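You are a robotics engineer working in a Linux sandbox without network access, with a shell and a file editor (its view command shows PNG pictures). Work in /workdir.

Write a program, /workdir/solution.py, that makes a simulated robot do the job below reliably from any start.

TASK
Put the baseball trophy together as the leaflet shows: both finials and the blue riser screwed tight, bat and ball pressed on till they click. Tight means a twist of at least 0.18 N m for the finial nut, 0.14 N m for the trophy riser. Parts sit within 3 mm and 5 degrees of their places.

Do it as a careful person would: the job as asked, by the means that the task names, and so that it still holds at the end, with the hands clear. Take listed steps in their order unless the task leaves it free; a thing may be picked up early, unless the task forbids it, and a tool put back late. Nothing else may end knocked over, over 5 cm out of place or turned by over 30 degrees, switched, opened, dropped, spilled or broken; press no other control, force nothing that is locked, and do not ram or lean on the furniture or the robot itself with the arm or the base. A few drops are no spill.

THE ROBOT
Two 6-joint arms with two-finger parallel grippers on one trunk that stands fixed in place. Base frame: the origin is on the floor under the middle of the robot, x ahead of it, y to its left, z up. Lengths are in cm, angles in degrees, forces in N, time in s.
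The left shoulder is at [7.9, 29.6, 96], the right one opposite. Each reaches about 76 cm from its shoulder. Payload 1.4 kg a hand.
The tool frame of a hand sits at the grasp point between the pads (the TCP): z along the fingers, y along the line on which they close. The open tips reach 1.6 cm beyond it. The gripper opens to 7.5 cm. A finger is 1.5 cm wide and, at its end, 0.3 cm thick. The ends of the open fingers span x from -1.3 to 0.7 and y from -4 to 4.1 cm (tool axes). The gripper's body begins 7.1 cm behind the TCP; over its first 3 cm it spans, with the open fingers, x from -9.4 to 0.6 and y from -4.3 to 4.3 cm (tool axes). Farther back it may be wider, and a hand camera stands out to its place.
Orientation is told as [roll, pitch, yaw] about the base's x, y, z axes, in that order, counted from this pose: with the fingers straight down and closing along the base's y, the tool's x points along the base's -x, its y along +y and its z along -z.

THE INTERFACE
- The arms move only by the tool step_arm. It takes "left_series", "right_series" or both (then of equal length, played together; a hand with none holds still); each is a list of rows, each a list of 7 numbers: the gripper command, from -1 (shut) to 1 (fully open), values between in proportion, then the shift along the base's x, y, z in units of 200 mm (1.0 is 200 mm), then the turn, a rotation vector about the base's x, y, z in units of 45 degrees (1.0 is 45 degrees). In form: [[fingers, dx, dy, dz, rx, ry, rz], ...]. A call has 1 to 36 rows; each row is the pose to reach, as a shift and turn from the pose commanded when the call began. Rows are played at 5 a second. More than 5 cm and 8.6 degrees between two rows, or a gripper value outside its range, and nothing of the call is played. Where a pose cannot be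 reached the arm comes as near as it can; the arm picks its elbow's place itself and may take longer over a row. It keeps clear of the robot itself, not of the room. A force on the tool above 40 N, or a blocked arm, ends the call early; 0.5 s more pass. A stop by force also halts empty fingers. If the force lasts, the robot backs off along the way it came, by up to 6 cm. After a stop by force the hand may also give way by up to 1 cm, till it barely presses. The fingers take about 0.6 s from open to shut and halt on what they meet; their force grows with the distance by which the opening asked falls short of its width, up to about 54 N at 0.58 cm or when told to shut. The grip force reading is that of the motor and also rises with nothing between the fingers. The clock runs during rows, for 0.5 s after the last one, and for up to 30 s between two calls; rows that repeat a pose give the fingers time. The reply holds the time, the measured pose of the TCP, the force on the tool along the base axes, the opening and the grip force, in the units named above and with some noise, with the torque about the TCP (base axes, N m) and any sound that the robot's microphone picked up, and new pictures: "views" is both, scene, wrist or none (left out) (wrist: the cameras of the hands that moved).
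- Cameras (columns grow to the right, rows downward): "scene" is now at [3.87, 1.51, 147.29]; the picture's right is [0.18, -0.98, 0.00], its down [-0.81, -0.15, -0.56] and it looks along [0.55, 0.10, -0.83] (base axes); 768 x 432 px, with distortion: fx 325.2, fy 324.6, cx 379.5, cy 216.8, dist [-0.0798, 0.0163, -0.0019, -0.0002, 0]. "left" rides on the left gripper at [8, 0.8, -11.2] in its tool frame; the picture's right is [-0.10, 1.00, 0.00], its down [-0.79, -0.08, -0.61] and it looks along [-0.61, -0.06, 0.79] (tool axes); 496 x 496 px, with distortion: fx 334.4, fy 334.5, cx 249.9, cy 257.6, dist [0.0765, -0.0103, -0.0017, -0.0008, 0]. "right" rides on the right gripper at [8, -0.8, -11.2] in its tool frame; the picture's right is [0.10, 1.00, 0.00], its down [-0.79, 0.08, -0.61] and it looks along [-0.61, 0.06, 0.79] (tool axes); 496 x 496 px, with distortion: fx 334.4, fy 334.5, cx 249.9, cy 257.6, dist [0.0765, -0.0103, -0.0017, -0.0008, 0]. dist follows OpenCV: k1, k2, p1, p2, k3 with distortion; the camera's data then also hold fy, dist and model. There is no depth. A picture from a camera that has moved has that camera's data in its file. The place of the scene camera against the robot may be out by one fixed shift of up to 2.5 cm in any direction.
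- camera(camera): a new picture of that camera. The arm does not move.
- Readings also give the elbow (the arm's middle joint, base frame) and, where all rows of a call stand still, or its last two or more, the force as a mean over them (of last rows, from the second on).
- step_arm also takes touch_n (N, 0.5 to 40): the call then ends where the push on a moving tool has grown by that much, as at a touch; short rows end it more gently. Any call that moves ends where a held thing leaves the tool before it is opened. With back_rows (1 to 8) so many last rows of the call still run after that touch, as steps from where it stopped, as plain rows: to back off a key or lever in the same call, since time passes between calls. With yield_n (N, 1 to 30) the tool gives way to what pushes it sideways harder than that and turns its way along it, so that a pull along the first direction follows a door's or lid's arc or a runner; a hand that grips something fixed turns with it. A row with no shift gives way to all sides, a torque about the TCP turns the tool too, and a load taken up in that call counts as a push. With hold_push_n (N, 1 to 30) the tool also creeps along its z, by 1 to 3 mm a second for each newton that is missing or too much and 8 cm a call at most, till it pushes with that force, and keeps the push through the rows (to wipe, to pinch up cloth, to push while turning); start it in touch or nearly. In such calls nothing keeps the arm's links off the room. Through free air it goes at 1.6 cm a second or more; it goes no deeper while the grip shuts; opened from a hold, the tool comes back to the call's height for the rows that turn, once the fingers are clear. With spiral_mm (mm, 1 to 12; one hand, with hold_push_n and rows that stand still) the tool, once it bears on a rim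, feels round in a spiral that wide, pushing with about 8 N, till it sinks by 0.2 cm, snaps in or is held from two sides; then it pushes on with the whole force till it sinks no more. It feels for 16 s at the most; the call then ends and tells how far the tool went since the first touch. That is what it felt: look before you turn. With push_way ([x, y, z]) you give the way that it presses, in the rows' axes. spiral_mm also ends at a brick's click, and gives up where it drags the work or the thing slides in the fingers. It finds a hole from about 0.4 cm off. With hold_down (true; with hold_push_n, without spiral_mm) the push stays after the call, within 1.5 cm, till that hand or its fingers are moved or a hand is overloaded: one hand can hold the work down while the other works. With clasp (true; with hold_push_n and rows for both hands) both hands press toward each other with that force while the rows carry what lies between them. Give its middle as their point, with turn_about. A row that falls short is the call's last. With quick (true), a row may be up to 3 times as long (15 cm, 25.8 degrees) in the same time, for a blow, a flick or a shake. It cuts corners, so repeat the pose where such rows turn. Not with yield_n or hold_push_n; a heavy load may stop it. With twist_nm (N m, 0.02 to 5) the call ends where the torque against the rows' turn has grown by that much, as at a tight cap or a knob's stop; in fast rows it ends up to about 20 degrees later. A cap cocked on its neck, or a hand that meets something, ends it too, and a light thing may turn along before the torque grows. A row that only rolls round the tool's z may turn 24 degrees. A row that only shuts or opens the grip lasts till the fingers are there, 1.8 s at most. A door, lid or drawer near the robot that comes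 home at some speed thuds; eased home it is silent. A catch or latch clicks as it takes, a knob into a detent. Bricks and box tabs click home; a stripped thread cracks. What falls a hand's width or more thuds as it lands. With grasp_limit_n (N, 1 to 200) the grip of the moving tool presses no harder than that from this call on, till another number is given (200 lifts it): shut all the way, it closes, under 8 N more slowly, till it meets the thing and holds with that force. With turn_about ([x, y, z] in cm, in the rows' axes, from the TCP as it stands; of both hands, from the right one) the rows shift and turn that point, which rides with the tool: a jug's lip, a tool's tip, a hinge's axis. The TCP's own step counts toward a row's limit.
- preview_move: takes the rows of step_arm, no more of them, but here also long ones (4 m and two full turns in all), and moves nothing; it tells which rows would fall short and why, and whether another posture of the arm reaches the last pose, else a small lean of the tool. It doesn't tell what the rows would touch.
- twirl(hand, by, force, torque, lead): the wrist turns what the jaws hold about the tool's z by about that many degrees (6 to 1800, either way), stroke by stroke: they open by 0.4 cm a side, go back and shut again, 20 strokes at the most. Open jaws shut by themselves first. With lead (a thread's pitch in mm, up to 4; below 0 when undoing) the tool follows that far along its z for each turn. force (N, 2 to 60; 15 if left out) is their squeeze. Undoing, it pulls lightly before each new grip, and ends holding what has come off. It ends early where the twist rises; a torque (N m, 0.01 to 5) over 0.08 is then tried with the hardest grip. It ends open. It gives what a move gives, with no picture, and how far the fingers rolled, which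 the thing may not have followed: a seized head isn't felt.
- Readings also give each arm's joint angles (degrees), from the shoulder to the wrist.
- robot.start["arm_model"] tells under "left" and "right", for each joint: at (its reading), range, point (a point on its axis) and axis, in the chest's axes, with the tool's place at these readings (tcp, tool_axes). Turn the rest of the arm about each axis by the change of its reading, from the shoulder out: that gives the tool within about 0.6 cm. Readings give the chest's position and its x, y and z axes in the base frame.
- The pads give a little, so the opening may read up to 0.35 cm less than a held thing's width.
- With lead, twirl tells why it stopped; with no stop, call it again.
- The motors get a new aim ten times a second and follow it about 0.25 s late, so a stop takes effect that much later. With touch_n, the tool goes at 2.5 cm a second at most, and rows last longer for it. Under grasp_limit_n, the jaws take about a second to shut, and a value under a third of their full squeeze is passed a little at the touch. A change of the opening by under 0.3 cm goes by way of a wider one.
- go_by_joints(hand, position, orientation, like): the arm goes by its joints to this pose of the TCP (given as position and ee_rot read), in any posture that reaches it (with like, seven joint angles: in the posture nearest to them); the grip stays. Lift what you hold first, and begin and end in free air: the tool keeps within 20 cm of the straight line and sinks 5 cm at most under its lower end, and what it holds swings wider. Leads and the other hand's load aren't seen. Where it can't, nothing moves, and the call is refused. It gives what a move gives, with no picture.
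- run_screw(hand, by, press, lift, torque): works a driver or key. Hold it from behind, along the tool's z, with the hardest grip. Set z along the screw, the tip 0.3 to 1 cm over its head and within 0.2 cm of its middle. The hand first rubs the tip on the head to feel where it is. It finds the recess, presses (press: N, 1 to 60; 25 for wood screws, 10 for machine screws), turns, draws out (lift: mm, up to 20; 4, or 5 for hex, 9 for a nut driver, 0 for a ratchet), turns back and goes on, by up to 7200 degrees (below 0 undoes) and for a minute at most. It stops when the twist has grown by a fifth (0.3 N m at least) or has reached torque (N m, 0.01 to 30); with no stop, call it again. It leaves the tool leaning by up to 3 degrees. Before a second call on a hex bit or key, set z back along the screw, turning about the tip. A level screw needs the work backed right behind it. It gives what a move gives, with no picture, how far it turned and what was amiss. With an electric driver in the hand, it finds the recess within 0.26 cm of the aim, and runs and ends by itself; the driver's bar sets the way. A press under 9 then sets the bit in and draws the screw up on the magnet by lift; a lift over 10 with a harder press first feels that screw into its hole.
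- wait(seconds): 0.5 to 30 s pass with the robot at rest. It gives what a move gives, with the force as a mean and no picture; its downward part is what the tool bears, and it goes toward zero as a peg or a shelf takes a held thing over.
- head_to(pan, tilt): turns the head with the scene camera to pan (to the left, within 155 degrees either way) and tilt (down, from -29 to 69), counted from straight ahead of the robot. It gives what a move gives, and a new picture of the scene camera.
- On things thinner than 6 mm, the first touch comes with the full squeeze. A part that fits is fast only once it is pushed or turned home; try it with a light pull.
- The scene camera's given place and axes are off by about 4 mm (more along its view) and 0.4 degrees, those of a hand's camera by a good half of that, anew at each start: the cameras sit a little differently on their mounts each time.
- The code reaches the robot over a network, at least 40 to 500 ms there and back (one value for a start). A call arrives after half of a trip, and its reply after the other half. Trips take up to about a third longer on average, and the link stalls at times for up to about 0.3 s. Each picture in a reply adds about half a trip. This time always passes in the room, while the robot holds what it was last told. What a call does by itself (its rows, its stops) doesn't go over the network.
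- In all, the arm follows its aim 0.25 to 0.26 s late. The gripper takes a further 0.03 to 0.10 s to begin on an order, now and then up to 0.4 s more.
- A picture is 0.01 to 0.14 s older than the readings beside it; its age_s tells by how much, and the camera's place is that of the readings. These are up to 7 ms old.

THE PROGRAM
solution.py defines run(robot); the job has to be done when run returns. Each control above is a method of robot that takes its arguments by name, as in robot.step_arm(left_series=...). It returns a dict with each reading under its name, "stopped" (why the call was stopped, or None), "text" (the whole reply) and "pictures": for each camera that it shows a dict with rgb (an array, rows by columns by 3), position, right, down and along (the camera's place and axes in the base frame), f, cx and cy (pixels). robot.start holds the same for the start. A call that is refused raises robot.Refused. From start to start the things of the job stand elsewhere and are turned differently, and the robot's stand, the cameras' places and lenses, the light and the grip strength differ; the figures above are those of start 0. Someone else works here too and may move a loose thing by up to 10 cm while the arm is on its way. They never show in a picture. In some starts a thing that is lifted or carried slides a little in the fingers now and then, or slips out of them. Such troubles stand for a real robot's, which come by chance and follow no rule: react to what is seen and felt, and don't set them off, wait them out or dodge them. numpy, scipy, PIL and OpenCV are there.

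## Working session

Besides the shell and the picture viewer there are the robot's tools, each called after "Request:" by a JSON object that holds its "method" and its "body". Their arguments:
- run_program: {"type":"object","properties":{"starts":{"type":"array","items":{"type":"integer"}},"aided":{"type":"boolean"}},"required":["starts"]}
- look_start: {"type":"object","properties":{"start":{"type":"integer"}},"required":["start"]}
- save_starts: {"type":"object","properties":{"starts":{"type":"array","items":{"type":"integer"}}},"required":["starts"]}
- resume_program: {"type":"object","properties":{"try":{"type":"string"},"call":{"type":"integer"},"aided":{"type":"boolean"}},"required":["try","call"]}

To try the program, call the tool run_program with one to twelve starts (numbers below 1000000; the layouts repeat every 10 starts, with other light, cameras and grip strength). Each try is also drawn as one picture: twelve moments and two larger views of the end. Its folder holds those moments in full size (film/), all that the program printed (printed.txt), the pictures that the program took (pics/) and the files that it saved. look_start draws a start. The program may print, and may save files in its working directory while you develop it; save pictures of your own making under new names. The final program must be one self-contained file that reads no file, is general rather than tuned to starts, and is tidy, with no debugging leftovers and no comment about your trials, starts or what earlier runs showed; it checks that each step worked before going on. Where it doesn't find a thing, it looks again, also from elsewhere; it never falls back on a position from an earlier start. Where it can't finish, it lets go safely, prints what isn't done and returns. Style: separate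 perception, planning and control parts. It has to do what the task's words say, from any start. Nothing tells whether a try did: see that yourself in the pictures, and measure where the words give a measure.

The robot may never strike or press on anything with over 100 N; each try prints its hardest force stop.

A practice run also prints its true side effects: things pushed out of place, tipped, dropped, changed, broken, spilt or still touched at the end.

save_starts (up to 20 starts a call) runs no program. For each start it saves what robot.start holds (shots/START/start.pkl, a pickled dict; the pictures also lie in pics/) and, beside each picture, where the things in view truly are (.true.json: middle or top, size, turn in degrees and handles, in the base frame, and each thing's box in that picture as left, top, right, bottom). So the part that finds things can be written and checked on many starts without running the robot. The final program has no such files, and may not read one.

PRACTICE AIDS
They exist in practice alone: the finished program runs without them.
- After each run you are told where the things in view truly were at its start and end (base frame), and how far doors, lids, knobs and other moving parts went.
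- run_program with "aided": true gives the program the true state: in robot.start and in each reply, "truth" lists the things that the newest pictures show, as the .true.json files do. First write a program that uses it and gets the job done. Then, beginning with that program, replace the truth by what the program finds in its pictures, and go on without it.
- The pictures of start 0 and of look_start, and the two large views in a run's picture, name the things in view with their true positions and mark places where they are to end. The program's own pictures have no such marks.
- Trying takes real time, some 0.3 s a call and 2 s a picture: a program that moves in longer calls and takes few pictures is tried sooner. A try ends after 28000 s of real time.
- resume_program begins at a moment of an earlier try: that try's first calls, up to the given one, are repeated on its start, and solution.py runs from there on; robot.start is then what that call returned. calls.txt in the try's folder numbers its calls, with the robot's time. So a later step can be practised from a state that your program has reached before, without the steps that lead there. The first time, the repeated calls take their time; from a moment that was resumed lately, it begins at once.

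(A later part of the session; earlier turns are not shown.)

```bash
cd /workdir; cat src/b_perception.py
```

```text
# ======================================================================================
# Perception: pictures, and fitting the shapes of the parts to their edges
# ======================================================================================

def ramp(value, low, high):
    return np.clip((value - low) / (high - low), 0, 1)


def sample(image, pixels):
    """Bilinear samples of an image at pixels (rows of an array, columns, x and y)."""
    pixels = pixels.astype(np.float32)
    return cv2.remap(image, pixels[..., 0], pixels[..., 1], cv2.INTER_LINEAR, borderMode=cv2.BORDER_REPLICATE)


class View:
    """A picture with its camera. tool and opening are those of the hand that carries it."""

    def __init__(self, picture, tool=None, opening=None):
        axes = np.array([picture["right"], picture["down"], picture["along"]], float).T
        self.pose = pose(picture["position"], Rotation.from_matrix(axes).as_matrix())
        self.focal = np.array([picture["f"], picture.get("fy", picture["f"])])
        self.centre = np.array([picture["cx"], picture["cy"]])
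        self.distortion = np.array(picture.get("dist", np.zeros(5)), float)
        self.rgb = np.asarray(picture["rgb"], np.float32)
        self.size = np.array(self.rgb.shape[1::-1])
        self.mount = None if tool is None else inverse(tool) @ self.pose
        self.opening = opening
        self.hand = self._hand_mask()
        self.likeness = self._likeness()

    def tool(self):
        return self.pose @ inverse(self.mount)

    def project(self, points):
        local = (points - self.pose[:3, 3]) @ self.pose[:3, :3]
        flat = np.clip(local[..., :2] / np.maximum(local[..., 2:], 0.2), -1.6, 1.6)
        x, y = flat[..., 0], flat[..., 1]
        k1, k2, p1, p2, k3 = self.distortion
        r2 = np.minimum(x * x + y * y, 2.4)
        gain = 1 + r2 * (k1 + r2 * (k2 + r2 * k3))
        bent = np.stack([x * gain + 2 * p1 * x * y + p2 * (r2 + 2 * x * x),
                         y * gain + p1 * (r2 + 2 * y * y) + 2 * p2 * x * y], -1)
        return bent * self.focal + self.centre

    def rays(self, pixels):
        matrix = np.array([[self.focal[0], 0, self.centre[0]], [0, self.focal[1], self.centre[1]], [0, 0, 1]])
        flat = cv2.undistortPoints(np.asarray(pixels, float).reshape(-1, 1, 2), matrix, self.distortion)[:, 0]
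        return unit(np.c_[flat, np.ones(len(flat))] @ self.pose[:3, :3].T)

    def on_plane(self, pixels, height):
        rays = self.rays(pixels)
        return self.pose[:3, 3] + rays * ((height - self.pose[2, 3]) / np.minimum(rays[:, 2:], -1e-3))

    def shows(self, pixels, border=3):
        return ((pixels > border) & (pixels < self.size - 1 - border)).all(-1)

    def fill(self, mask, points, value=1):
        hull = cv2.convexHull(np.round(self.project(points) * 8).astype(np.int32))
        cv2.fillConvexPoly(mask, hull, value, shift=3)

    def _hand_mask(self):
        """The pixels that the camera's own hand covers."""
        mask = np.zeros(self.rgb.shape[:2], np.uint8)
        if self.mount is not None:
            for corners in (*finger_corners(self.opening), PALM):
                self.fill(mask, apply(self.tool(), corners))
        return mask

    def _likeness(self):
        """For each material, an image that is high where the picture looks like it."""
        soft = cv2.GaussianBlur(self.rgb, (0, 0), 0.7)
        log = np.log(soft + 6)
        warm, yellow = log[..., 0] - log[..., 1], log[..., 1] - log[..., 2]
        light = np.log(soft.mean(2) + 6)
        plain = (abs(warm - 0.1) < 0.2) & (abs(yellow - 0.1) < 0.25) & (light > np.log(50)) & (self.hand == 0)
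        if plain.sum() > 2000:
            warm, yellow = warm - np.median(warm[plain]), yellow - np.median(yellow[plain])
        self.warm, self.yellow, self.light = warm, yellow, light
        kernel = cv2.getStructuringElement(cv2.MORPH_ELLIPSE, (5, 5))
        return {GOLD: ramp(yellow, 0.2, 0.7) * ramp(yellow - warm, -0.1, 0.25),
                RED: ramp(warm - np.maximum(yellow, 0), 0.3, 0.8),
                BLUE: ramp(-warm - yellow, 0.45, 1.0),
                WHITE: 2.0 * cv2.morphologyEx(light, cv2.MORPH_CLOSE, kernel) - 2 * abs(yellow),
                DARK: -1.6 * cv2.morphologyEx(light, cv2.MORPH_OPEN, kernel) - 2 * abs(warm + yellow + 0.2)}


class Body:
    """A part with its pose. Its origin is the middle of its underside."""

    def __init__(self, kind, where):
        self.kind, self.pose, self.solids = kind, where, SHAPES[kind]
        self._pieces = [piece for solid in self.solids for piece in solid.pieces()]
        self._corners = np.unique(np.vstack([points for points, _ in self._pieces]), axis=0)

    @property
    def position(self):
        return self.pose[:3, 3]

    @property
    def axis(self):
        return self.pose[:3, 2]

    def upright(self):
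        return self.axis[2] > 0.85

    def corners(self):
        return apply(self.pose, self._corners)

    def middle(self):
        corners = self.corners()
        return (corners.min(0) + corners.max(0)) / 2

    def edges(self, eye, spacing):
        local = apply(inverse(self.pose), eye)
        samples = joined([s for solid in self.solids for s in solid.edges(local, spacing)])
        samples["point"] = apply(self.pose, samples["point"])
        for key in ("tangent", "outward"):
            samples[key] = unit(samples[key]) @ self.pose[:3, :3].T
        return samples

    def hides(self, eye, points):
        back = inverse(self.pose)
        return np.any([solid.hides(apply(back, eye), apply(back, points)) for solid in self.solids], axis=0)

    def pieces(self):
        return [(apply(self.pose, points), material) for points, material in self._pieces]

    def clearance(self, points):
        local = apply(inverse(self.pose), points)
        return np.min([solid.clearance(local) for solid in self.solids], axis=0)


class Hull:
    """A convex piece of a hand that may hide parts from a camera."""

    def __init__(self, corners):
        self.planes = ConvexHull(corners).equations

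    def hides(self, eye, points):
        slope = (points - eye) @ self.planes[:, :3].T
        share = -(self.planes[:, :3] @ eye + self.planes[:, 3]) / np.where(abs(slope) < 1e-9, 1e-9, slope)
        first = np.where(slope < 0, share, 0).max(1)
        last = np.where(slope > 0, share, 1).min(1)
        return np.maximum(first, 0) < np.minimum(last, 0.995)


def hand_hulls(tool, opening):
    return [Hull(apply(tool, corners)) for corners in (*finger_corners(opening), PALM)]


def seen_edges(view, body, screens, pixel_spacing=3.5):
    """The samples of a body's edges that the view shows, with their pixels and normals."""
    eye = view.pose[:3, 3]
    spacing = pixel_spacing * max(np.linalg.norm(body.position + body.pose[:3, 2] * 2 - eye), 8) / view.focal[0]
    samples = body.edges(eye, spacing)
    point = samples["point"]
    pixel = view.project(point)
    samples = chosen(dict(samples, pixel=pixel), view.shows(pixel) & ((point - eye) @ view.pose[:3, 2] > 2))
    probe = samples["point"] + 0.04 * samples["outward"] + 0.05 * unit(eye - samples["point"])
    hidden = np.zeros(len(probe), bool)
    for screen in screens:
        hidden |= screen.hides(eye, probe)
    samples = chosen(samples, ~hidden)
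    point, pixel = samples["point"], samples["pixel"]
    along = unit(view.project(point + 0.01 * samples["tangent"]) - pixel)
    normal = np.c_[along[:, 1], -along[:, 0]]
    outward = ((view.project(point + 0.01 * samples["outward"]) - pixel) * normal).sum(1)
    samples["normal"] = normal * np.where(outward < 0, -1, 1)[:, None]
    return samples


def edge_candidates(view, samples, reach, keep=4):
    """Offsets along the normals where the picture has an edge, and how well each suits its sample."""
    offsets = np.arange(-reach - 3, reach + 3.01, 0.5)
    normal, pixel = samples["normal"], samples["pixel"]
    line = pixel[:, None] + offsets[:, None] * normal[:, None]
    along = np.c_[-normal[:, 1], normal[:, 0]][:, None]
    colours = sum(sample(view.rgb, line + k * along) for k in (-1.2, 0, 1.2)) / 3
    slope = np.linalg.norm(ndimage.gaussian_filter1d(colours, 1.3, axis=1, order=1, mode="nearest"), axis=2) * 2
    level = ndimage.uniform_filter1d(colours.mean(2), 7, axis=1)
    suit = ramp(slope / (level + 25), 0.02, 0.17)
    for material, image in view.likeness.items():
        rows = (samples["material"] == material) & samples["outline"]
        if rows.any():
            likeness = sample(image, line[rows])
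            drop = np.roll(likeness, 4, axis=1) - np.roll(likeness, -4, axis=1)
            suit[rows] *= 0.12 + 0.88 * ramp(drop, 0, 0.5)
    before, after = np.roll(slope, 1, axis=1), np.roll(slope, -1, axis=1)
    suit *= (slope >= before) & (slope > after) & (abs(offsets) <= reach)
    fine = offsets + 0.25 * (before - after) / np.minimum(before - 2 * slope + after, -1e-6)
    best = np.argsort(-suit * np.exp(-0.5 * (offsets / reach) ** 2), axis=1)[:, :keep]
    return np.take_along_axis(np.clip(fine, -reach - 1, reach + 1), best, 1), np.take_along_axis(suit, best, 1)


class Unknown:
    """Poses that move together in a fit, with how far they may lie from where they began."""

    def __init__(self, members, spread, axes=None, origin=None):
        self.members = members
        self.frame = pose(members[0].pose[:3, 3] if origin is None else origin)
        self.begin = self.frame.copy()
        both = np.kron(np.eye(2), np.eye(3) if axes is None else axes)
        self.covariance = both @ np.diag(np.asarray(spread, float) ** 2) @ both.T
        self.stiffness = np.linalg.inv(self.covariance)

    def move(self, step):
        frame = nudged(self.frame, step)
        for member in self.members:
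            member.pose = frame @ inverse(self.frame) @ member.pose
        self.frame = frame


def fit(views, bodies, unknowns, reaches=(12, 7, 4, 2.5, 2), screens=()):
    """Moves the unknowns (cameras and bodies) till the bodies' edges lie on those of the pictures.

    Returns, for each view and body, the share of edge samples that the picture bears out and their number.
    """
    support = {}
    for reach in reaches:
        hulls = [hull for view in views if view.mount is not None for hull in hand_hulls(view.tool(), view.opening)]
        rows, candidates, suits, weights, spans = [], [], [], [], []
        for view, body in itertools.product(views, bodies):
            samples = seen_edges(view, body, [*bodies, *hulls, *screens])
            count = len(samples["pixel"])
            support[view, body] = (0.0, count)
            if count < 4:
                continue
            point = samples["point"]
            pull = np.stack([((view.project(point + 0.01 * axis) - samples["pixel"]) * samples["normal"]).sum(1)
                             for axis in np.eye(3)], 1) * 100
            row = np.zeros((count, 6 * len(unknowns)))
            for k, unknown in enumerate(unknowns):
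                sign = (body in unknown.members) - (view in unknown.members)
                row[:, 6 * k:6 * k + 6] = sign * np.c_[pull, np.radians(np.cross(point - unknown.frame[:3, 3], pull))]
            offsets, suit = edge_candidates(view, samples, reach)
            spans.append((view, body, sum(map(len, rows)), count))
            rows.append(row), candidates.append(offsets), suits.append(suit), weights.append(samples["weight"])
        if not rows:
            break
        rows, candidates, suits, weights = map(np.concatenate, (rows, candidates, suits, weights))
        stiffness = block_diag(*[unknown.stiffness for unknown in unknowns])
        strayed = np.concatenate([difference(unknown.frame, unknown.begin) for unknown in unknowns])
        step = np.zeros(rows.shape[1])
        for width in np.geomspace(reach * 0.6, max(reach * 0.25, 0.6), 6):
            miss = candidates - (rows @ step)[:, None]
            match = suits * np.exp(-0.5 * (miss / width) ** 2)
            share = match / (match.sum(1, keepdims=True) + 0.25)
            weight = weights * share.sum(1) / (width + 0.6) ** 2
            target = (share * candidates).sum(1) / np.maximum(share.sum(1), 1e-9)
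            covariance = np.linalg.inv(rows.T @ (rows * weight[:, None]) + stiffness)
            step = covariance @ (rows.T @ (weight * target) - stiffness @ strayed)
        for k, unknown in enumerate(unknowns):
            own = slice(6 * k, 6 * k + 6)
            unknown.move(step[own])
            unknown.covariance = covariance[own, own]
        borne = ramp((suits * (abs(candidates - (rows @ step)[:, None]) < 1.3)).max(1), 0.05, 0.4)
        for view, body, first, count in spans:
            part = slice(first, first + count)
            support[view, body] = (float(np.average(borne[part], weights=weights[part])), count)
    return support


def outline_shifts(view, bodies, screens, reach, count=3):
    """The likeliest shifts, in pixels, that lay the bodies' outlines on the picture's."""
    samples = joined([seen_edges(view, body, screens, 5.0) for body in bodies])
    steps = np.arange(-reach, reach + 0.1, 2.0)
    shifts = np.stack(np.meshgrid(steps, steps), -1).reshape(-1, 2)
    score = np.zeros(len(shifts))
    for material, image in view.likeness.items():
        rows = (samples["material"] == material) & samples["outline"]
        if rows.any():
            image = cv2.GaussianBlur(image, (0, 0), 1.5)
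            pixels, normal = samples["pixel"][rows][:, None] + shifts, samples["normal"][rows][:, None]
            drop = sample(image, pixels - 3 * normal) - sample(image, pixels + 3 * normal)
            free = sample(view.hand, pixels) == 0
            score += (np.clip(drop, -0.1, 0.6) * free).sum(0)
    score = score.reshape(len(steps), -1)
    peaks = np.flatnonzero(score == ndimage.maximum_filter(score, 5))
    return shifts[peaks[np.argsort(-score.flat[peaks])[:count]]]
```

```bash
cd /workdir; cat src/c_survey.py
```

```text
# ======================================================================================
# Perception: finding the table and the parts on it
# ======================================================================================

CELL = 0.5
GRID = np.stack(np.meshgrid(np.arange(12, 104, CELL), np.arange(-72, 72, CELL), [0.0], indexing="ij"), -1)[:, :, 0]
LYING = {"bat": (97, 1.52), "column": (90, 1.7), "finial": (90, 1.22), "riser": (92, 1.76), "ball": (74, 1.35)}


def disc(radius):
    return cv2.getStructuringElement(cv2.MORPH_ELLIPSE, (2 * int(radius) + 1,) * 2)


def opened(mask, radius):
    return cv2.morphologyEx(mask.astype(np.uint8), cv2.MORPH_OPEN, disc(radius)) > 0


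def on_grid(image, points):
    """The values of a map of the table under some points."""
    cells = np.round((points[..., :2] - GRID[0, 0, :2]) / CELL).astype(int)
    return image[np.clip(cells[..., 0], 0, GRID.shape[0] - 1), np.clip(cells[..., 1], 0, GRID.shape[1] - 1)]


def within_reach(points):
    distance = np.min([np.linalg.norm((points - arm.root)[..., :2], axis=-1) for arm in KINEMATICS.values()], 0)
    return (distance < 82) & (points[..., 0] > 20) & (abs(points[..., 1]) < 66)


def mean_over(image, mask):
    return cv2.filter2D(image, -1, (mask / mask.sum()).astype(np.float32))


def lying_pose(kind, position, yaw):
    tilt, height = LYING[kind]
    return pose(position + UP * height, turn(UP * yaw) @ turn([0, tilt, 0]))


class Survey:
    """What one picture tells of the table: which pixels look like its wood, and where parts lie on it."""

    def __init__(self, view, table):
        self.view, self.table = view, table
        pixels = view.project(GRID[50:120:2, 80:210:2] + UP * table).reshape(-1, 2)
        pixels = pixels[view.shows(pixels)].astype(int)
        pixels = pixels[view.hand[pixels[:, 1], pixels[:, 0]] == 0]
        if len(pixels) < 50:
            pixels = np.argwhere(view.hand == 0)[::50, ::-1]
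        warm, yellow, light = (cv2.GaussianBlur(image - np.median(image[pixels[:, 1], pixels[:, 0]]), (0, 0), 0.8)
                               for image in (view.warm, view.yellow, view.light))
        tint = np.hypot(warm, 0.8 * yellow)
        plain = ((tint < 0.1) & (light > -0.45) & (light < 0.35)).astype(np.float32)
        light = light - cv2.blur(light * plain, (81, 81)) / (cv2.blur(plain, (81, 81)) + 0.02)
        clear = (view.hand == 0).astype(np.float32)
        self.wood = clear * (1 - ramp(tint, 0.08, 0.16)) * (1 - ramp(abs(light), 0.2, 0.36))
        self.bright = clear * ramp(light, 0.18, 0.45) * (1 - ramp(tint, 0.2, 0.35))
        self.dark = clear * ramp(-cv2.blur(light, (3, 3)), 0.08, 0.35) * (1 - ramp(tint, 0.3, 0.45))
        self.foreign = np.maximum(ramp(tint + 0.2 * np.minimum(light, 0), 0.14, 0.26) * clear, self.bright)
        self.colours = {m: clear * cv2.morphologyEx(ramp(view.likeness[m], 0.05, 0.6), cv2.MORPH_CLOSE, disc(1))
                        for m in (GOLD, RED, BLUE)}
        glint = ramp(light, 0.2, 0.45) * cv2.dilate(self.colours[GOLD], disc(3)) * ramp(yellow, -0.25, -0.05)
        self.colours[GOLD] = np.maximum(self.colours[GOLD], clear * glint)

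    def from_above(self, image, height=0.0):
        pixels = self.view.project(GRID + UP * (self.table + height))
        return sample(image.astype(np.float32), pixels) * self.view.shows(pixels, 0)

    def covered(self, bodies, margin=0):
        mask = np.zeros(self.wood.shape, np.uint8)
        for body in bodies:
            for points, _ in body.pieces():
                self.view.fill(mask, points)
        return cv2.dilate(mask, disc(margin)) > 0

    def blocks(self, kind, known=(), count=4):
        """Guesses at the base or the slab: a patch of its shade and size with bare table round it."""
        block = SHAPES[kind][0]
        top, gap = block.middle[2] + block.half[2], 0.5 + 1.2 * block.half[2]
        unexplained = ~self.covered(known, 1)
        shade = self.from_above(np.where(unexplained, self.dark if kind == "base" else self.bright, 0.3), top)
        wood = self.from_above(np.where(unexplained, self.wood, 0.6), top)
        steps = np.arange(-28, 29) * CELL
        near = np.stack(np.meshgrid(steps, steps, [0.0], indexing="ij"), -1)[:, :, 0]
        yaws, scores = np.arange(0, 180, 7.5), []
        for yaw in yaws:
            local = near @ turn(UP * yaw)
            beyond = (abs(local) - block.half)[..., :2].max(-1)
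            ring = abs(beyond - gap - 0.7) < 0.7
            halves = [mean_over(wood, ring & (side * local[..., 1] > 0)) for side in (1, -1)]
            scores.append(mean_over(shade, beyond < 0) * (np.minimum(*halves) + np.mean(halves, 0)) / 2)
        best, way, guesses = np.max(scores, 0) * within_reach(GRID), np.argmax(scores, 0), []
        for _ in range(count):
            cell = np.unravel_index(best.argmax(), best.shape)
            guesses.append((float(best[cell]), Body(kind, flat_pose(GRID[cell] + UP * self.table, yaws[way[cell]]))))
            best[np.linalg.norm(GRID - GRID[cell], axis=-1) < 5] = 0
        return [guess for guess in guesses if guess[0] > 0.25]

    def _template(self, body):
        """A picture of the body by materials, and the pixel where it begins."""
        pixels = self.view.project(body.corners())
        corner = np.floor(pixels.min(0)).astype(int) - 4
        labels = np.zeros((np.ceil(pixels.max(0)).astype(int) + 5 - corner)[::-1] * 3, np.uint8)
        eye = self.view.pose[:3, 3]
        for points, material in sorted(body.pieces(), key=lambda piece: -np.linalg.norm(piece[0].mean(0) - eye)):
            outline = cv2.convexHull(np.round((self.view.project(points) - corner) * 3 + 1).astype(np.int32))
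            cv2.fillConvexPoly(labels, outline, material + 1)
        return labels[1::3, 1::3], corner

    def _match(self, body, box, unexplained):
        """Lays the body where it suits the colours round a box best. Returns the area that it explains, and how well."""
        labels, corner = self._template(body)
        size = np.array(labels.shape[::-1])
        low = np.maximum(np.minimum(box[:2] - 8, box[:2] + box[2:] + 8 - size), 0)
        high = np.minimum(np.maximum(box[:2] + box[2:] + 8, box[:2] - 8 + size), self.view.size)
        if (high - low < size).any():
            return 0.0, 0.0, body
        window = np.s_[low[1]:high[1], low[0]:high[0]]

        def total(image, mask):
            return cv2.matchTemplate((image[window] * unexplained[window]).astype(np.float32),
                                     mask.astype(np.float32), cv2.TM_CCORR)

        shape = (labels > 0).astype(np.uint8)
        ring = cv2.dilate(shape, disc(3)) - cv2.dilate(shape, disc(1))
        coloured = (labels > 0) & (labels <= BLUE + 1)
        alike = sum(total(self.colours[m], labels == m + 1) for m in self.colours if (labels == m + 1).any())
        free, foreign = total(np.ones_like(self.wood), coloured), total(self.foreign, ring)
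        gain = 1.7 * alike - 0.7 * free - 0.2 * foreign
        at = np.unravel_index(gain.argmax(), gain.shape)
        quality = alike[at] / max(free[at], 0.6 * coloured.sum()) * (1 - foreign[at] / ring.sum())
        middle = body.middle()
        moved = self.view.on_plane([self.view.project(middle) + low + at[::-1] - corner], middle[2])[0]
        return float(gain[at]), float(quality), Body(body.kind, shifted(body.pose, moved - middle))

    def small_parts(self, known, lying=()):
        """The coloured parts that the picture shows, best first, with how well each suits. Kinds in lying may lie."""
        unexplained = ~self.covered(known, 1)
        blobs = (np.max(list(self.colours.values()), 0) > 0.45) & unexplained
        _, _, boxes, centres = cv2.connectedComponentsWithStats(blobs.astype(np.uint8))
        found = []
        for box, centre in zip(boxes[1:], centres[1:]):
            spot = self.view.on_plane([centre], self.table + 2)[0] - UP * 2
            scale = (self.view.focal[0] / np.linalg.norm(spot - self.view.pose[:3, 3])) ** 2
            if not 1.2 < box[4] / scale < 110 or not within_reach(spot):
                continue
            shapes = [Body(kind, pose(spot)) for kind in LYING]
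            shapes += [Body(kind, lying_pose(kind, spot, yaw)) for kind in lying for yaw in range(0, 360, 15)]
            for _ in range(3):
                matches = [self._match(body, box[:4], unexplained) for body in shapes]
                gain, quality, body = max(matches, key=lambda match: match[0] * (1 if match[2].upright() else 0.9))
                if gain < 0.6 * scale:
                    break
                unexplained &= ~self.covered([body], 1)
                found.append((quality, body))
        return sorted(found, key=lambda entry: -entry[0])


class Ground:
    """Maps of the table that the first of the bodies stands on: how far each cell is from its rim, and from low
    and tall things that are none of the bodies."""

    LOW, TALL = 7.0, 30.0

    def __init__(self, survey, bodies):
        ours = survey.from_above(survey.covered(bodies, 2)) > 0.5
        shaded = cv2.dilate(ours.astype(np.uint8), disc(2.5 / CELL)) > 0
        foreign = (survey.from_above(survey.foreign) > 0.5) & ~ours
        wood = opened((survey.from_above(survey.wood) > 0.5) | shaded & ~foreign, 1.5 / CELL)
        labels, _ = ndimage.label(wood)
        top = (labels == on_grid(labels, bodies[0].position)) & wood
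        self.rim = ndimage.distance_transform_edt(np.pad(top, 1))[1:-1, 1:-1] * CELL
        covered = np.maximum.accumulate(opened(top, 4 / CELL), axis=0) & ~top
        large = covered & (cv2.dilate(opened(covered, 9 / CELL).astype(np.uint8), disc(4 / CELL)) > 0)
        things = opened(covered & foreign, 0.5 / CELL) | large
        self.low, self.tall = (ndimage.distance_transform_edt(~mask) * CELL for mask in (things, large))


class Calibration:
    """A Kalman filter for what the readings don't tell: the joints' offsets, the cameras' seats, the table's height
    and the place of the trophy's base, which every camera measures itself against."""

    OFFSETS = {"left": slice(0, 6), "right": slice(6, 12)}
    SEATS = {"left": slice(12, 18), "right": slice(18, 24), "scene": slice(24, 30)}
    TABLE, BASE = 30, slice(31, 34)

    def __init__(self, table):
        self.state = np.zeros(34)
        self.state[self.TABLE] = table
        arm, seat = [0.8, 0.8, 0.8, 2.5, 2.5, 2.5], [0.15] * 3 + [0.2] * 3
        self.covariance = np.diag(np.r_[arm, arm, seat, seat, [1.3] * 3, [0.4] * 3, 4.0, 5, 5, 20] ** 2)

    def offsets(self, side):
        return self.state[self.OFFSETS[side]]

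    def table(self):
        return float(self.state[self.TABLE])

    def base(self, state=None):
        state = self.state if state is None else state
        x, y, yaw = state[self.BASE]
        return flat_pose([x, y, state[self.TABLE]], yaw)

    def loosen_base(self, shift, yaw, where=None):
        if where is not None:
            self.state[self.BASE] = *where[:2, 3], heading(where[:, 0])
        self.covariance[self.BASE, self.BASE] += np.diag([shift, shift, yaw]) ** 2

    def loosen_arm(self, side):
        """The offsets drift a little with posture and load."""
        self.covariance[self.OFFSETS[side], self.OFFSETS[side]] += np.diag([0.04, 0.08, 0.08, 0.12, 0.12, 0.12]) ** 2

    def _camera(self, source, state):
        name, joints, given = source
        if name == "scene":
            return nudged(given, state[self.SEATS[name]])
        return KINEMATICS[name].forward(joints + state[self.OFFSETS[name]]) @ nudged(given, state[self.SEATS[name]])

    def place(self, view, name, joints=None):
        """Puts a new view's camera where it is believed to be."""
        view.source = (name, joints, view.pose if view.mount is None else view.mount)
        self.replace(view)

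    def replace(self, view):
        name, _, given = view.source
        view.pose = self._camera(view.source, self.state)
        if view.mount is not None:
            view.mount = nudged(given, self.state[self.SEATS[name]])

    def learn(self, view, camera):
        """Takes in a view whose camera, an Unknown, has been fitted to the base. An odd fit means that it has moved."""
        def miss(state):
            believed = self.base() @ inverse(self.base(state)) @ self._camera(view.source, state)
            return difference(camera.frame, believed @ inverse(view.pose) @ camera.frame)

        now = miss(self.state)
        slope = np.array([now - miss(self.state + step) for step in np.eye(len(self.state)) * 0.01]).T * 100
        noise = 6 * camera.covariance + np.diag([0.1] * 3 + [0.2] * 3) ** 2
        spread = slope @ self.covariance @ slope.T + noise
        if now @ np.linalg.solve(spread, now) > 25:
            self.loosen_base(1.0, 4.0)
            spread = slope @ self.covariance @ slope.T + noise
        gain = self.covariance @ slope.T @ np.linalg.inv(spread)
        self.state = self.state + gain @ now
        self.covariance = self.covariance - gain @ spread @ gain.T


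def mean_support(support):
    return sum(share * count for share, count in support.values()) / max(1, sum(count for _, count in support.values()))


class Trouble(Exception):
    """A step did not work out; the job takes stock and tries again."""


class World:
    """What is believed of the table: the trophy as far as it is built, the loose parts and all else."""

    def __init__(self, calibration):
        self.calibration = calibration
        self.base = None
        self.mounted = []
        self.loose = []
        self.phantoms = []
        self.ground = None
        self.eye = None

    def table(self):
        return self.calibration.table()

    def trophy(self, where=None):
        """The base with what is mounted on it, at its believed place or at another."""
        self.base.pose = self.calibration.base() if where is None else where
        for body, seat in self.mounted:
            body.pose = self.base.pose @ seat
        return [self.base, *[body for body, _ in self.mounted]]

    def room(self, points, without=(), most=4.0):
        """How far each point is from anything that stands on the table."""
        flat = points.reshape(-1, 3)
        room = np.full(len(flat), most)
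        if self.ground is None:
            return room.reshape(points.shape[:-1])
        for apart, height in ((self.ground.low, Ground.LOW), (self.ground.tall, Ground.TALL)):
            room = np.minimum(room, np.hypot(on_grid(apart, flat), np.maximum(flat[:, 2] - self.table() - height, 0)))
        for body in [*self.trophy(), *self.loose]:
            if body not in without:
                corners = body.corners()
                near = ((flat > corners.min(0) - most) & (flat < corners.max(0) + most)).all(1)
                if near.any():
                    room[near] = np.minimum(room[near], body.clearance(flat[near]))
        return room.reshape(points.shape[:-1])

    # ---- the head's camera, or any other that overlooks the table

    def _best_on_table(self, view, guesses, bodies_at, screens=()):
        """Fits bodies that stand together on the table from several guesses at their pose, till one holds."""
        best = (0.0, None)
        for guess in guesses:
            bodies = bodies_at(guess)
            unknown = Unknown(bodies, [1.5, 1.5, 0.01, 0.01, 0.01, 8])
            support = mean_support(fit([view], bodies, [unknown], (6, 4, 2.5, 2), screens))
            if support > best[0]:
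                best = (support, bodies[0].pose.copy())
            if support > 0.72:
                break
        return best[1] if best[0] > 0.55 else None

    def _trophy_guesses(self, survey):
        if self.base is not None:
            believed = self.calibration.base()
            yield believed
            for shift in outline_shifts(survey.view, self.trophy(), self.trophy(), 50):
                middle = believed[:3, 3] + UP * 5
                yield shifted(believed, survey.view.on_plane([survey.view.project(middle) + shift], middle[2])[0] - middle)
        self.base = self.base or Body("base", pose())
        for _, guess in survey.blocks("base"):
            yield guess.pose

    def _find_trophy(self, survey):
        view, first = survey.view, self.ground is None
        found = self._best_on_table(view, self._trophy_guesses(survey), self.trophy)
        if found is None:
            if first:
                self.base = None
                raise Trouble("the trophy's base is not in sight")
            return
        believed = self.calibration.base()
        turned_by = wrapped(heading(found[:, 0]) - heading(believed[:, 0]), 180)
        if first or np.linalg.norm((found - believed)[:2, 3]) > 1.2 or abs(turned_by) > 5:
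            self.calibration.loosen_base(3, 10, flat_pose(found[:3, 3], heading(believed[:, 0]) + turned_by))
            camera = Unknown([view], [2, 2, 2, 1, 1, 1])
            fit([view], self.trophy(), [camera], (3, 2, 2))
            self.calibration.learn(view, camera)
            self.calibration.replace(view)

    def _find_slab(self, survey):
        slab, trophy = Body("slab", pose()), self.trophy()

        def guesses():
            yield from (flat_pose([*body.position[:2], survey.table], heading(body.pose[:, 0]))
                        for body in self.loose if body.kind == "slab")
            yield from (guess.pose for _, guess in survey.blocks("slab", trophy))

        def slab_at(where):
            slab.pose = where
            return [slab]

        found = self._best_on_table(survey.view, guesses(), slab_at, trophy)
        return [] if found is None or self._is_phantom(*slab_at(found)) else [slab]

    def _is_phantom(self, body):
        return sum(kind == body.kind and np.linalg.norm((body.position - spot)[:2]) < 2 for kind, spot in self.phantoms) > 1

    def _find_small_parts(self, survey, known, wanted):
        ground = Ground(survey, known)
        parts = []
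        for lying in (False, True):
            missing = [kind for kind in LYING if sum(part.kind == kind for part in parts) < wanted.count(kind)]
            if missing:
                for quality, part in survey.small_parts(known + parts, missing if lying else ()):
                    needed = sum(other.kind == part.kind for other in parts) < wanted.count(part.kind)
                    if needed and quality > 0.42 and on_grid(ground.tall, part.middle()) > 0 and not self._is_phantom(part):
                        parts.append(part)
        return parts

    def take_in(self, view, wanted):
        """Finds the trophy and the wanted kinds of loose parts. Parts that the view can't show stay where they were."""
        survey = Survey(view, self.table())
        if view.mount is None:
            self._find_trophy(survey)
            survey.table = self.table()
        trophy = self.trophy()
        parts = self._find_slab(survey) if "slab" in wanted else []
        parts += self._find_small_parts(survey, trophy + parts, wanted)
        hidden = survey.covered(trophy + parts, 2) | (view.hand > 0)
        for part in self.loose:
            alike = [other for other in parts if other.kind == part.kind]
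            pixels = view.project(part.corners())
            out_of_sight = np.mean(~view.shows(pixels) | (sample(hidden.astype(np.uint8), pixels[None])[0] > 0)) > 0.15
            if (len(alike) < wanted.count(part.kind) and (out_of_sight or view.mount is not None)
                    and all(np.linalg.norm(other.position - part.position) > 3 for other in alike)):
                parts.append(part)
        self.loose = parts
        if view.mount is None:
            self.ground, self.eye = Ground(survey, trophy + parts), view.pose[:3, 3]

    # ---- a hand's camera, close up

    def measure_grip(self, view, part, grip):
        """The pose of a held part in the tool's frame, as the hand's camera sees it."""
        tool, best = view.tool(), (0.0, grip)
        across, along = tool[:3, 1], (tool @ grip)[:3, 2]
        axes = np.array([np.cross(across, along), across, along]).T
        for slid, tipped in ((0, 0), (0.7, 0), (0, 12), (0, -12), (-0.7, 0), (1.4, 0), (0, 25), (0, -25)):
            about = tool[:3, 3] + tool[:3, 2]
            part.pose = pose(about - along * slid, turn(across * tipped)) @ pose(-about) @ tool @ grip
            unknown = Unknown([part], [0.35, 0.15, 0.35, 2, 5, 4 if part.kind == "slab" else 0.01], axes, about)
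            support = fit([view], [part], [unknown])[view, part][0]
            if support > best[0]:
                best = (support, inverse(tool) @ part.pose)
            if support > 0.55:
                break
        if best[0] < 0.35:
            raise Trouble(f"the {part.kind} is not in the hand as it should be")
        return best[1]

    def sight(self, view, part=None, grip=None, reach=40):
        """Fits a hand's camera to the trophy and learns from it. Returns the tool's pose in the base's own frame."""
        trophy, believed = self.trophy(), view.pose.copy()
        carried = [] if part is None else [part]
        middle = view.project(self.base.position + UP * 5)

        def put(camera_pose):
            view.pose = camera_pose
            if part is not None:
                part.pose = view.tool() @ grip

        def shifts():
            yield np.zeros(2)
            put(believed)
            yield from outline_shifts(view, trophy, trophy + carried, reach, 4)

        best = (0.0, None, None)
        for shift in shifts():
            put(believed)
            camera = Unknown([view, *carried], [2, 2, 2, 5, 5, 5], origin=view.tool()[:3, 3])
            rays = view.rays([middle, middle + shift])
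            put(pose(believed[:3, 3], turn_between(rays[1], rays[0]) @ believed[:3, :3]))
            camera.frame = view.pose @ inverse(believed) @ camera.frame
            support = mean_support(fit([view], trophy, [camera], screens=carried + self.loose))
            if support > best[0]:
                best = (support, view.pose.copy(), camera)
            if support > 0.66:
                break
        if best[0] < 0.48:
            put(believed)
            raise Trouble("the trophy is not where it was")
        put(best[1])
        seen = inverse(self.base.pose) @ view.tool()
        self.calibration.loosen_arm(view.source[0])
        self.calibration.loosen_base(0.03, 0.1)
        self.calibration.learn(view, best[2])
        return seen

    def locate(self, view, part, reach=45):
        """Moves a loose part to where a hand's camera sees it."""
        others = [body for body in [*self.trophy(), *self.loose] if body is not part]
        believed, middle = part.pose.copy(), part.middle()
        turns = part.kind == "slab" or not part.upright()
        best = (0.0, believed)
        for shift in outline_shifts(view, [part], [part, *others], reach, 4):
            part.pose = shifted(believed, view.on_plane([view.project(middle) + shift], middle[2])[0] - middle)
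            unknown = Unknown([part], [1, 1, 0.35, 0.01, 0.01, 8 if turns else 0.01], origin=part.middle())
            support = fit([view], [part], [unknown], screens=others)[view, part][0]
            if support > best[0]:
                best = (support, part.pose.copy())
            if support > 0.62:
                break
        if best[0] < 0.42:
            part.pose = believed
            self.phantoms.append((part.kind, part.position))
            self.loose.remove(part)
            raise Trouble(f"the {part.kind} is not where it was seen")
        part.pose = best[1]

    def gap_under(self, view, part):
        """How high a mounted part stands over its seat, by a view that sight has placed. None if it isn't there."""
        trophy = self.trophy(self.base.pose)
        seat = part.pose.copy()
        others, best = [body for body in trophy if body is not part], (0.0, None)
        for gap in (0.0, 0.7):
            part.pose = shifted(seat, UP * gap)
            unknown = Unknown([part], [0.12, 0.12, 0.6, 1, 1, 0.01])
            support = fit([view], [part], [unknown], (7, 4, 2.5, 2), others)[view, part][0]
            best = max(best, (support, float(part.position[2] - seat[2, 3])), key=lambda entry: entry[0])
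        part.pose = seat
        return best[1] if best[0] > 0.35 else None
```

```bash
cd /workdir; cat src/d_planning.py
```

```text
# ======================================================================================
# Planning: where to build, how to take hold of a part, where to set it down, which way to go
# ======================================================================================

# tips: how high over the part's foot the fingertips go; width and force: of the grip; spread: the opening before it.
Grip = namedtuple("Grip", "tips width force spread")
GRIPS = {"bat": Grip(4.6, 1.25, 50, 4.4), "column": Grip(4.0, 3.1, 40, 6.2), "finial": Grip(0.3, 2.45, 40, 5.4),
         "riser": Grip(0.3, 3.4, 40, 6.3), "ball": Grip(2.2, 4.65, 54, 7.5),
         "slab": Grip(SLAB_HEIGHT, 0.45, 54, 3.4), "base": Grip(BASE_HEIGHT, 0.45, 54, 2.6)}
SLAB_END_GRIP = Grip(0.15, 5.1, 40, 7.5)
LYING_GRIP_AT = {"bat": 5.6, "column": 5.2, "finial": 0.9, "riser": 0.9, "ball": BALL_MIDDLE}
PAD = np.array([-0.15, 0.0, 1.0])

# seat: the part's foot in the base's frame; pin: how far its peg or rod stands out; twist: what makes it tight, in N m.
Step = namedtuple("Step", "kind seat pin twist")
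SLAB_FOOT = BASE_HEIGHT + COLUMN_HEIGHT
SLAB_TOP = SLAB_FOOT + SLAB_HEIGHT
LEAFLET = [Step("bat", (0, 0, BASE_HEIGHT), PEG_HEIGHT, None),
           *[Step("column", (x, 0, BASE_HEIGHT), ROD_TOP - BASE_HEIGHT, None) for x in (ROD_X, -ROD_X)],
           Step("slab", (0, 0, SLAB_FOOT), ROD_TOP - SLAB_FOOT, None),
           *[Step("finial", (x, 0, SLAB_TOP), ROD_TOP - SLAB_TOP, 0.18) for x in (ROD_X, -ROD_X)],
           Step("riser", (0, 0, SLAB_TOP), STUD_HEIGHT, 0.14),
           Step("ball", (0, 0, SLAB_TOP + RISER_HEIGHT), PEG_HEIGHT, None)]

# relative: the tool's pose in the part's frame; rise: how far over it the hand waits and looks.
Hold = namedtuple("Hold", "side part relative grip rise lean ease")
Slide = namedtuple("Slide", "hold shift blockers swept")


def pinch_pose(point, lowest, yaw, lean):
    """The tool with its pads round an upright line through point, and its lowest corner at a given height."""
    rotation = hand_rotation(yaw, lean)
    position = point - rotation @ PAD
    position[2] = lowest - (FINGER[:4] @ rotation.T)[:, 2].min()
    return pose(position, rotation)


def hover_pose(tool, rise):
    """Over a grasp, and drawn back the more the hand leans."""
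    return shifted(tool, rise * (UP - 0.6 * tool[:3, 2] * [1, 1, 0]))


def footprint(body, spacing=1.5):
    """Points that cover the table under a block."""
    half = body.solids[0].half
    axes = [np.linspace(-h, h, 2 + int(2 * h / spacing)) for h in half[:2]]
    return apply(body.pose, np.array(list(itertools.product(*axes, [0.5]))))


class Planner:
    SCREW_RADIUS = (27.0, 41.0)
    DIRECT_RADIUS, DIRECT_LEAN = 55.0, 33
    LEANS = (0, 8, 16, 24, 32, 39, 45, 49)

    def __init__(self, world):
        self.world = world

    def margin(self, side, tool):
        return KINEMATICS[side].margin(tool, self.world.calibration.offsets(side))

    def ease(self, side, tools, opening, without=(), carried=None):
        """How well a hand can take all of these poses; None if it can't."""
        margin = self.margin(side, tools[0])
        if margin >= 3:
            margin = min(margin, *[self.margin(side, tool) for tool in tools[-1:] + tools[1:-1]])
        if margin < 3 or apply(tools[0], WRIST_SKIN)[:, 2].min() < self.world.table() + 0.45:
            return None
        points = hand_points(opening) if carried is None else np.vstack([hand_points(opening), carried])
        room = self.world.room(np.array([apply(tool, points) for tool in tools]), without, 2.0).min()
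        if room < 0.4:
            return None
        return 2.5 * np.sqrt(room) + 0.15 * min(margin, 12) - 0.012 * abs(KINEMATICS[side].joints(tools[0])[5])

    # ---- taking hold

    def _pinches(self, side, part):
        """Poses of the tool that would hold the part, with their lean and how far they are from the usual way."""
        if not part.upright():
            point = apply(part.pose, UP * LYING_GRIP_AT[part.kind])
            lowest = max(self.world.table() + 0.2, point[2] - 1.2)
            for yaw, lean in itertools.product(heading(part.axis) + np.array([0, 180]), (-38, -32, 0, 16, 32, 45, 49)):
                yield pinch_pose(point, lowest, yaw, lean), lean, 0.0
            return
        if part.kind in ("slab", "base"):
            turns = (0, 10, -10, 20, -20) if part.kind == "base" else (0, 15, -15, 30, -30, 45, -45, 60, -60, 90)
            yaws = [(heading(part.pose[:, 1]) + half + off, 0.015 * abs(off)) for half in (0, 180) for off in turns]
        else:
            yaws = [(KINEMATICS[side].bearing(part.position) + off, 0.0) for off in range(-90, 91, 15)]
        for (yaw, oddness), lean in itertools.product(yaws, self.LEANS):
            yield pinch_pose(part.position, part.position[2] + GRIPS[part.kind].tips, yaw, lean), lean, oddness

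    def _end_pinches(self, slab):
        for end, off, lean in itertools.product((1, -1), (0, 7, -7, 14, -14), (*self.LEANS, 47, 51)):
            point = apply(slab.pose, [end * (slab.solids[0].half[0] - 0.9), 0, 0])
            yaw = heading(-end * slab.pose[:, 0]) + off
            yield pinch_pose(point, slab.position[2] + SLAB_END_GRIP.tips, yaw, lean), lean, 0.03 * abs(off)

    def holds(self, side, part, by_end=False, without=()):
        """The ways in which a hand can take hold of a part, the easiest first."""
        grip = SLAB_END_GRIP if by_end else GRIPS[part.kind]
        top = part.corners()[:, 2].max()
        holds = []
        for spread in (grip.spread, min(grip.spread, grip.width + 1.9)):
            for tool, lean, oddness in self._end_pinches(part) if by_end else self._pinches(side, part):
                rise = 4.5 if part.kind == "base" else max(3.0, top + 2.6 - tool[2, 3])
                ignored = [*without] if part.kind == "base" else [*without, part]
                tools = [shifted(tool, UP * 1.3 * (part.kind == "base")), hover_pose(tool, rise)]
                ease = self.ease(side, tools, spread, ignored)
                if ease is not None:
                    holds.append(Hold(side, part, inverse(part.pose) @ tool, grip._replace(spread=spread), rise, lean,
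                                      ease - oddness - 0.035 * abs(lean - 16)))
            if holds:
                break
        return sorted(holds, key=lambda hold: -hold.ease)

    # ---- setting down

    def best_pose(self, hold, grip, poses, heights):
        """Of the poses for a held part, the one that its hand reaches best at all these heights over it."""
        opening, best = min(hold.grip.width + 1.8, 7.5), (None, None)
        for where in poses:
            tools = [shifted(where, UP * height) @ inverse(grip) for height in heights]
            ease = self.ease(hold.side, tools, opening, [hold.part])
            if ease is not None and (best[0] is None or ease > best[0]):
                best = (ease, where)
        return best

    def seat_pose(self, hold, grip, step):
        """How the held part is best turned on its seat: (ease, pose in the base's frame), or Nones."""
        base = self.world.trophy()[0].pose
        yaws = (0, 180) if step.kind == "slab" else range(0, 360, 15)
        low = 1.0 if step.kind in ("slab", "finial", "riser") else 0.0
        ease, where = self.best_pose(hold, grip, [base @ flat_pose(step.seat, yaw) for yaw in yaws], (low, step.pin + 3))
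        return ease, None if where is None else inverse(base) @ where

    def direct_hold(self, side, parts, step):
        """The best hold on one of the parts with which the hand can mount it at once, or None."""
        best = (-np.inf, None)
        for part in parts:
            tried = set()
            for hold in self.holds(side, part) if part.upright() else ():
                key = hold.lean if part.kind != "slab" else tuple(hold.relative[:2, 1].round(1)) + (hold.lean,)
                if hold.lean <= self.DIRECT_LEAN and key not in tried and len(tried) < 12:
                    tried.add(key)
                    ease, _ = self.seat_pose(hold, inverse(hold.relative), step)
                    if ease is not None and hold.ease + ease > best[0]:
                        best = (hold.ease + ease, hold)
        return best[1]

    def spots(self, part, worker, keep_off=None):
        """Free places on the table for a part, those that suit the working arm first."""
        ground, table = self.world.ground, self.world.table()
        size = 7.0 if part.kind == "slab" else 1.0 if part.upright() else 3.0
        cells = GRID[::4, ::4].reshape(-1, 3) + UP * table
        radius = KINEMATICS[worker].distance(cells)
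        cells = cells[(on_grid(ground.rim, cells) > size + 3.5) & (radius > 30) & (radius < 62) & (cells[:, 0] > 28)
                      & (abs(cells[:, 1]) < 48)]
        room = self.world.room(cells + UP * 0.5, [part], size + 7.0) - size
        if keep_off is not None:
            room = np.minimum(room, cKDTree(keep_off[:, :2]).query(cells[:, :2])[0] - size)
        hidden = np.any([body.hides(self.world.eye, cells + UP * 0.5) for body in self.world.trophy()], axis=0)
        radius = KINEMATICS[worker].distance(cells)
        cost = (0.35 * np.maximum(radius - 46, 0) + 1.5 * np.maximum(radius - 53, 0) + 0.3 * np.maximum(36 - radius, 0)
                + 0.06 * np.linalg.norm(cells - part.position, axis=1) + 0.9 * (7 - room) + 3 * hidden
                + 0.3 * np.maximum(9 - on_grid(ground.rim, cells), 0))
        order = np.argsort(cost)
        return [(cost[k], cells[k]) for k in order if room[k] > 3.5]

    def landing(self, hold, grip, spots, upright=True):
        """Where the hand can set its part down, standing or else lying with its foot away: (cost, pose), or Nones."""
        kinematics, tried = KINEMATICS[hold.side], 0
        lean = angle_between(grip[:3, 2], -UP) if upright else hold.lean
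        for cost, spot in spots:
            if kinematics.distance(spot) > 47 + 0.42 * lean:
                continue
            if upright:
                poses = [flat_pose(spot, yaw) for yaw in range(0, 360, 20)]
            else:
                poses = [lying_pose(hold.part.kind, spot, kinematics.bearing(spot) + 180 + off) for off in (0, 25, -25, 50, -50)]
            ease, where = self.best_pose(hold, grip, poses, (0, 3))
            if ease is not None:
                return cost - ease, where
            tried += 1
            if tried == 10:
                break
        return None, None

    def relay(self, part, worker, keep_off=None, nearer=False):
        """A hold and the places for setting the part down elsewhere, if possible upright: (hold, spots), or None."""
        spots = self.spots(part, worker, keep_off)
        if nearer and part.upright():
            spots = [(cost, spot) for cost, spot in spots if np.linalg.norm(spot - part.position) > 4]
        holds = [hold for side in SIDES for hold in self.holds(side, part)]
        for upright in (True,) if part.upright() else (True, False):
            best, tried = (np.inf, None), set()
            for hold in holds:
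                key = (hold.side, hold.lean, part.upright() or hold.relative[2, 0] > 0)
                if key not in tried:
                    tried.add(key)
                    cost, _ = self.landing(hold, inverse(hold.relative), spots, upright)
                    if cost is not None and cost - hold.ease + (hold.side != worker) < best[0]:
                        best = (cost - hold.ease + (hold.side != worker), hold)
            if best[1] is not None:
                return best[1], spots
        return None

    # ---- sliding the base and the slab

    def can_screw(self, side, slack=1.3):
        rods = apply(self.world.calibration.base(), [[ROD_X, 0, 0], [-ROD_X, 0, 0]])
        radius = KINEMATICS[side].distance(rods)
        return radius.min() > self.SCREW_RADIUS[0] - 2 * slack and radius.max() < self.SCREW_RADIUS[1] + slack

    def _in_the_way(self, body, shift):
        """The points that a sliding block sweeps and the loose parts near them; None if the table has no room."""
        ground, under = self.world.ground, footprint(body)
        steps = np.linspace(0, 1, 2 + int(np.linalg.norm(shift) / 1.5))
        swept = (under + steps[:, None, None] * shift).reshape(-1, 3)
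        rim = min(1.5, on_grid(ground.rim, under).min())
        if on_grid(ground.rim, swept).min() < rim or on_grid(ground.low, under + shift).min() < 3:
            return None
        parts = [part for part in self.world.loose if part is not body]
        return swept, [part for part in parts if part.clearance(swept).min() < 1.6]

    def station(self):
        """The working arm and the place for the base, at which that arm can screw with its hand upright."""
        base, loose, best = self.world.trophy()[0], self.world.loose, (np.inf, None, None)
        rods = apply(base.pose, [[ROD_X, 0, 0], [-ROD_X, 0, 0]])
        shifts = (GRID[::3, ::3].reshape(-1, 3) - base.position) * [1, 1, 0]
        for side, kinematics in KINEMATICS.items():
            far = [part for part in loose if kinematics.distance(part.position) > self.DIRECT_RADIUS]
            if self.can_screw(side):
                best = min(best, (len(far) - 0.5, side, base.position), key=lambda entry: entry[0])
            radius = kinematics.distance(rods + shifts[:, None])
            fitting = ((radius.min(1) > self.SCREW_RADIUS[0]) & (abs(radius.max(1) - self.SCREW_RADIUS[1] + 2) < 2)
                       & (abs(base.position[1] + shifts[:, 1]) < 42))
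            for shift in shifts[fitting]:
                way = self._in_the_way(base, shift)
                if way is not None:
                    edge = on_grid(self.world.ground.rim, footprint(base) + shift).min()
                    cost = (1.5 + 0.08 * np.linalg.norm(shift) + len({*far, *way[1]}) + 0.3 * len(way[1])
                            + 0.4 * max(3.5 - edge, 0))
                    best = min(best, (cost, side, base.position + shift), key=lambda entry: entry[0])
        if best[1] is None:
            raise Trouble("there is no room for the base within reach")
        return best[1:]

    def slide(self, body, shifts, worker):
        """The best way to drag the base or the slab by one of the shifts, or by a good part of it. None if there is none."""
        movable = [part for part in self.world.loose if part is not body]
        holds = [hold for side in SIDES for hold in self.holds(side, body, body.kind == "slab", movable)[:14]]
        best = (np.inf, None)
        for rank, whole in enumerate(shifts):
            way = self._in_the_way(body, whole)
            if way is None or body.kind == "slab" and self.world.trophy()[0].clearance(way[0]).min() < 2:
                continue
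            for hold in holds:
                tool = body.pose @ hold.relative
                tools = [hover_pose(tool, hold.rise)]
                for share in np.linspace(0, 1, 7):
                    if self.ease(hold.side, [shifted(tool, whole * share), shifted(tool, whole * share + UP * 5)],
                                 hold.grip.spread, [body, *movable]) is None:
                        break
                    tools.append(shifted(tool, whole * share))
                share = (len(tools) - 2) / 6
                if share < 0.3:
                    continue
                hand = np.vstack([apply(tool, hand_points(hold.grip.spread)) for tool in tools])
                blockers = [part for part in movable if part in way[1] or part.clearance(hand).min() < 1.0]
                cost = 3 * len(blockers) + 6 * (share < 1) + 3 * (1 - share) + (hold.side != worker) - hold.ease + 0.3 * rank
                if cost < best[0]:
                    low = hand[hand[:, 2] < self.world.table() + 9.5]
                    best = (cost, Slide(hold, whole * share, blockers, np.vstack([way[0], low])))
        return best[1]

    # ---- looking and travelling

    def viewpoint(self, side, target, turned, distances=(27, 32, 38)):
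        """A pose from which the hand's camera sees a point clear of the fingers, or None."""
        yaw = KINEMATICS[side].bearing(target) + turned
        for distance, lean in itertools.product(distances, (12, 20, 28, 36, 44)):
            rotation = hand_rotation(yaw, lean)
            tool = pose(target - rotation @ (distance * unit([-0.45, 0, 1]) + CAMERA.mean(0)), rotation)
            if self.margin(side, tool) > 6 and self.world.room(apply(tool, hand_points(7.5))).min() > 3:
                return tool
        return None

    def _way_up(self, side, tool, height):
        """Poses that lead up to a height, drawn in where the arm's reach asks for it."""
        poses = [tool]
        inward = -direction(KINEMATICS[side].bearing(tool[:3, 3]))
        for z in np.linspace(tool[2, 3], height, 2 + int((height - tool[2, 3]) / 2.2))[1:] if height > tool[2, 3] else ():
            tries = (shifted(poses[-1], UP * (z - poses[-1][2, 3]) + inward * back) for back in np.arange(0, 8, 0.5))
            higher = next((p for p in tries if self.margin(side, p) > 3), None)
            if higher is None:
                break
            poses.append(higher)
        return poses

    def over(self, side, tool, rise):
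        return self._way_up(side, tool, tool[2, 3] + rise)[-1]

    def route(self, side, start, goal, points, without=()):
        """Joint angles, one set a row, that lead up, across and down, no higher than the things on the table ask."""
        kinematics, table, best = KINEMATICS[side], self.world.table(), (-np.inf, None)
        if kinematics.joints(start) is None or kinematics.joints(goal) is None:
            raise Trouble(f"the {side} hand cannot reach there")
        high = max(start[2, 3], goal[2, 3])
        for height in np.arange(high, max(high, table + 27) + 0.1, 2.5):
            up, down = (self._way_up(side, end, height) for end in (start, goal))
            a, b = kinematics.joints(up[-1]), kinematics.joints(down[-1])
            count = 2 + int(max(abs(b - a) / [5, 5, 6, 7, 7, 8]))
            across = [a + (b - a) * k / count for k in range(count + 1)]
            checked = [kinematics.forward(q) for q in np.linspace(a, b, 2 * count)]
            checked += [p for way in (up, down) for p in way if np.linalg.norm((p - way[0])[:2, 3]) > 0.6]
            swept = np.array([apply(tool, points) for tool in checked])
            room = min(self.world.room(swept, without, 3.0).min(), swept[..., 2].min() - table + 1)
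            if room > best[0] + 0.2:
                best = (room, [*map(kinematics.joints, up[1:]), *across, *map(kinematics.joints, down[::-1])])
            if room > 2.5:
                break
        if best[0] < 0.3:
            raise Trouble(f"the {side} hand has no free way")
        return best[1]
```

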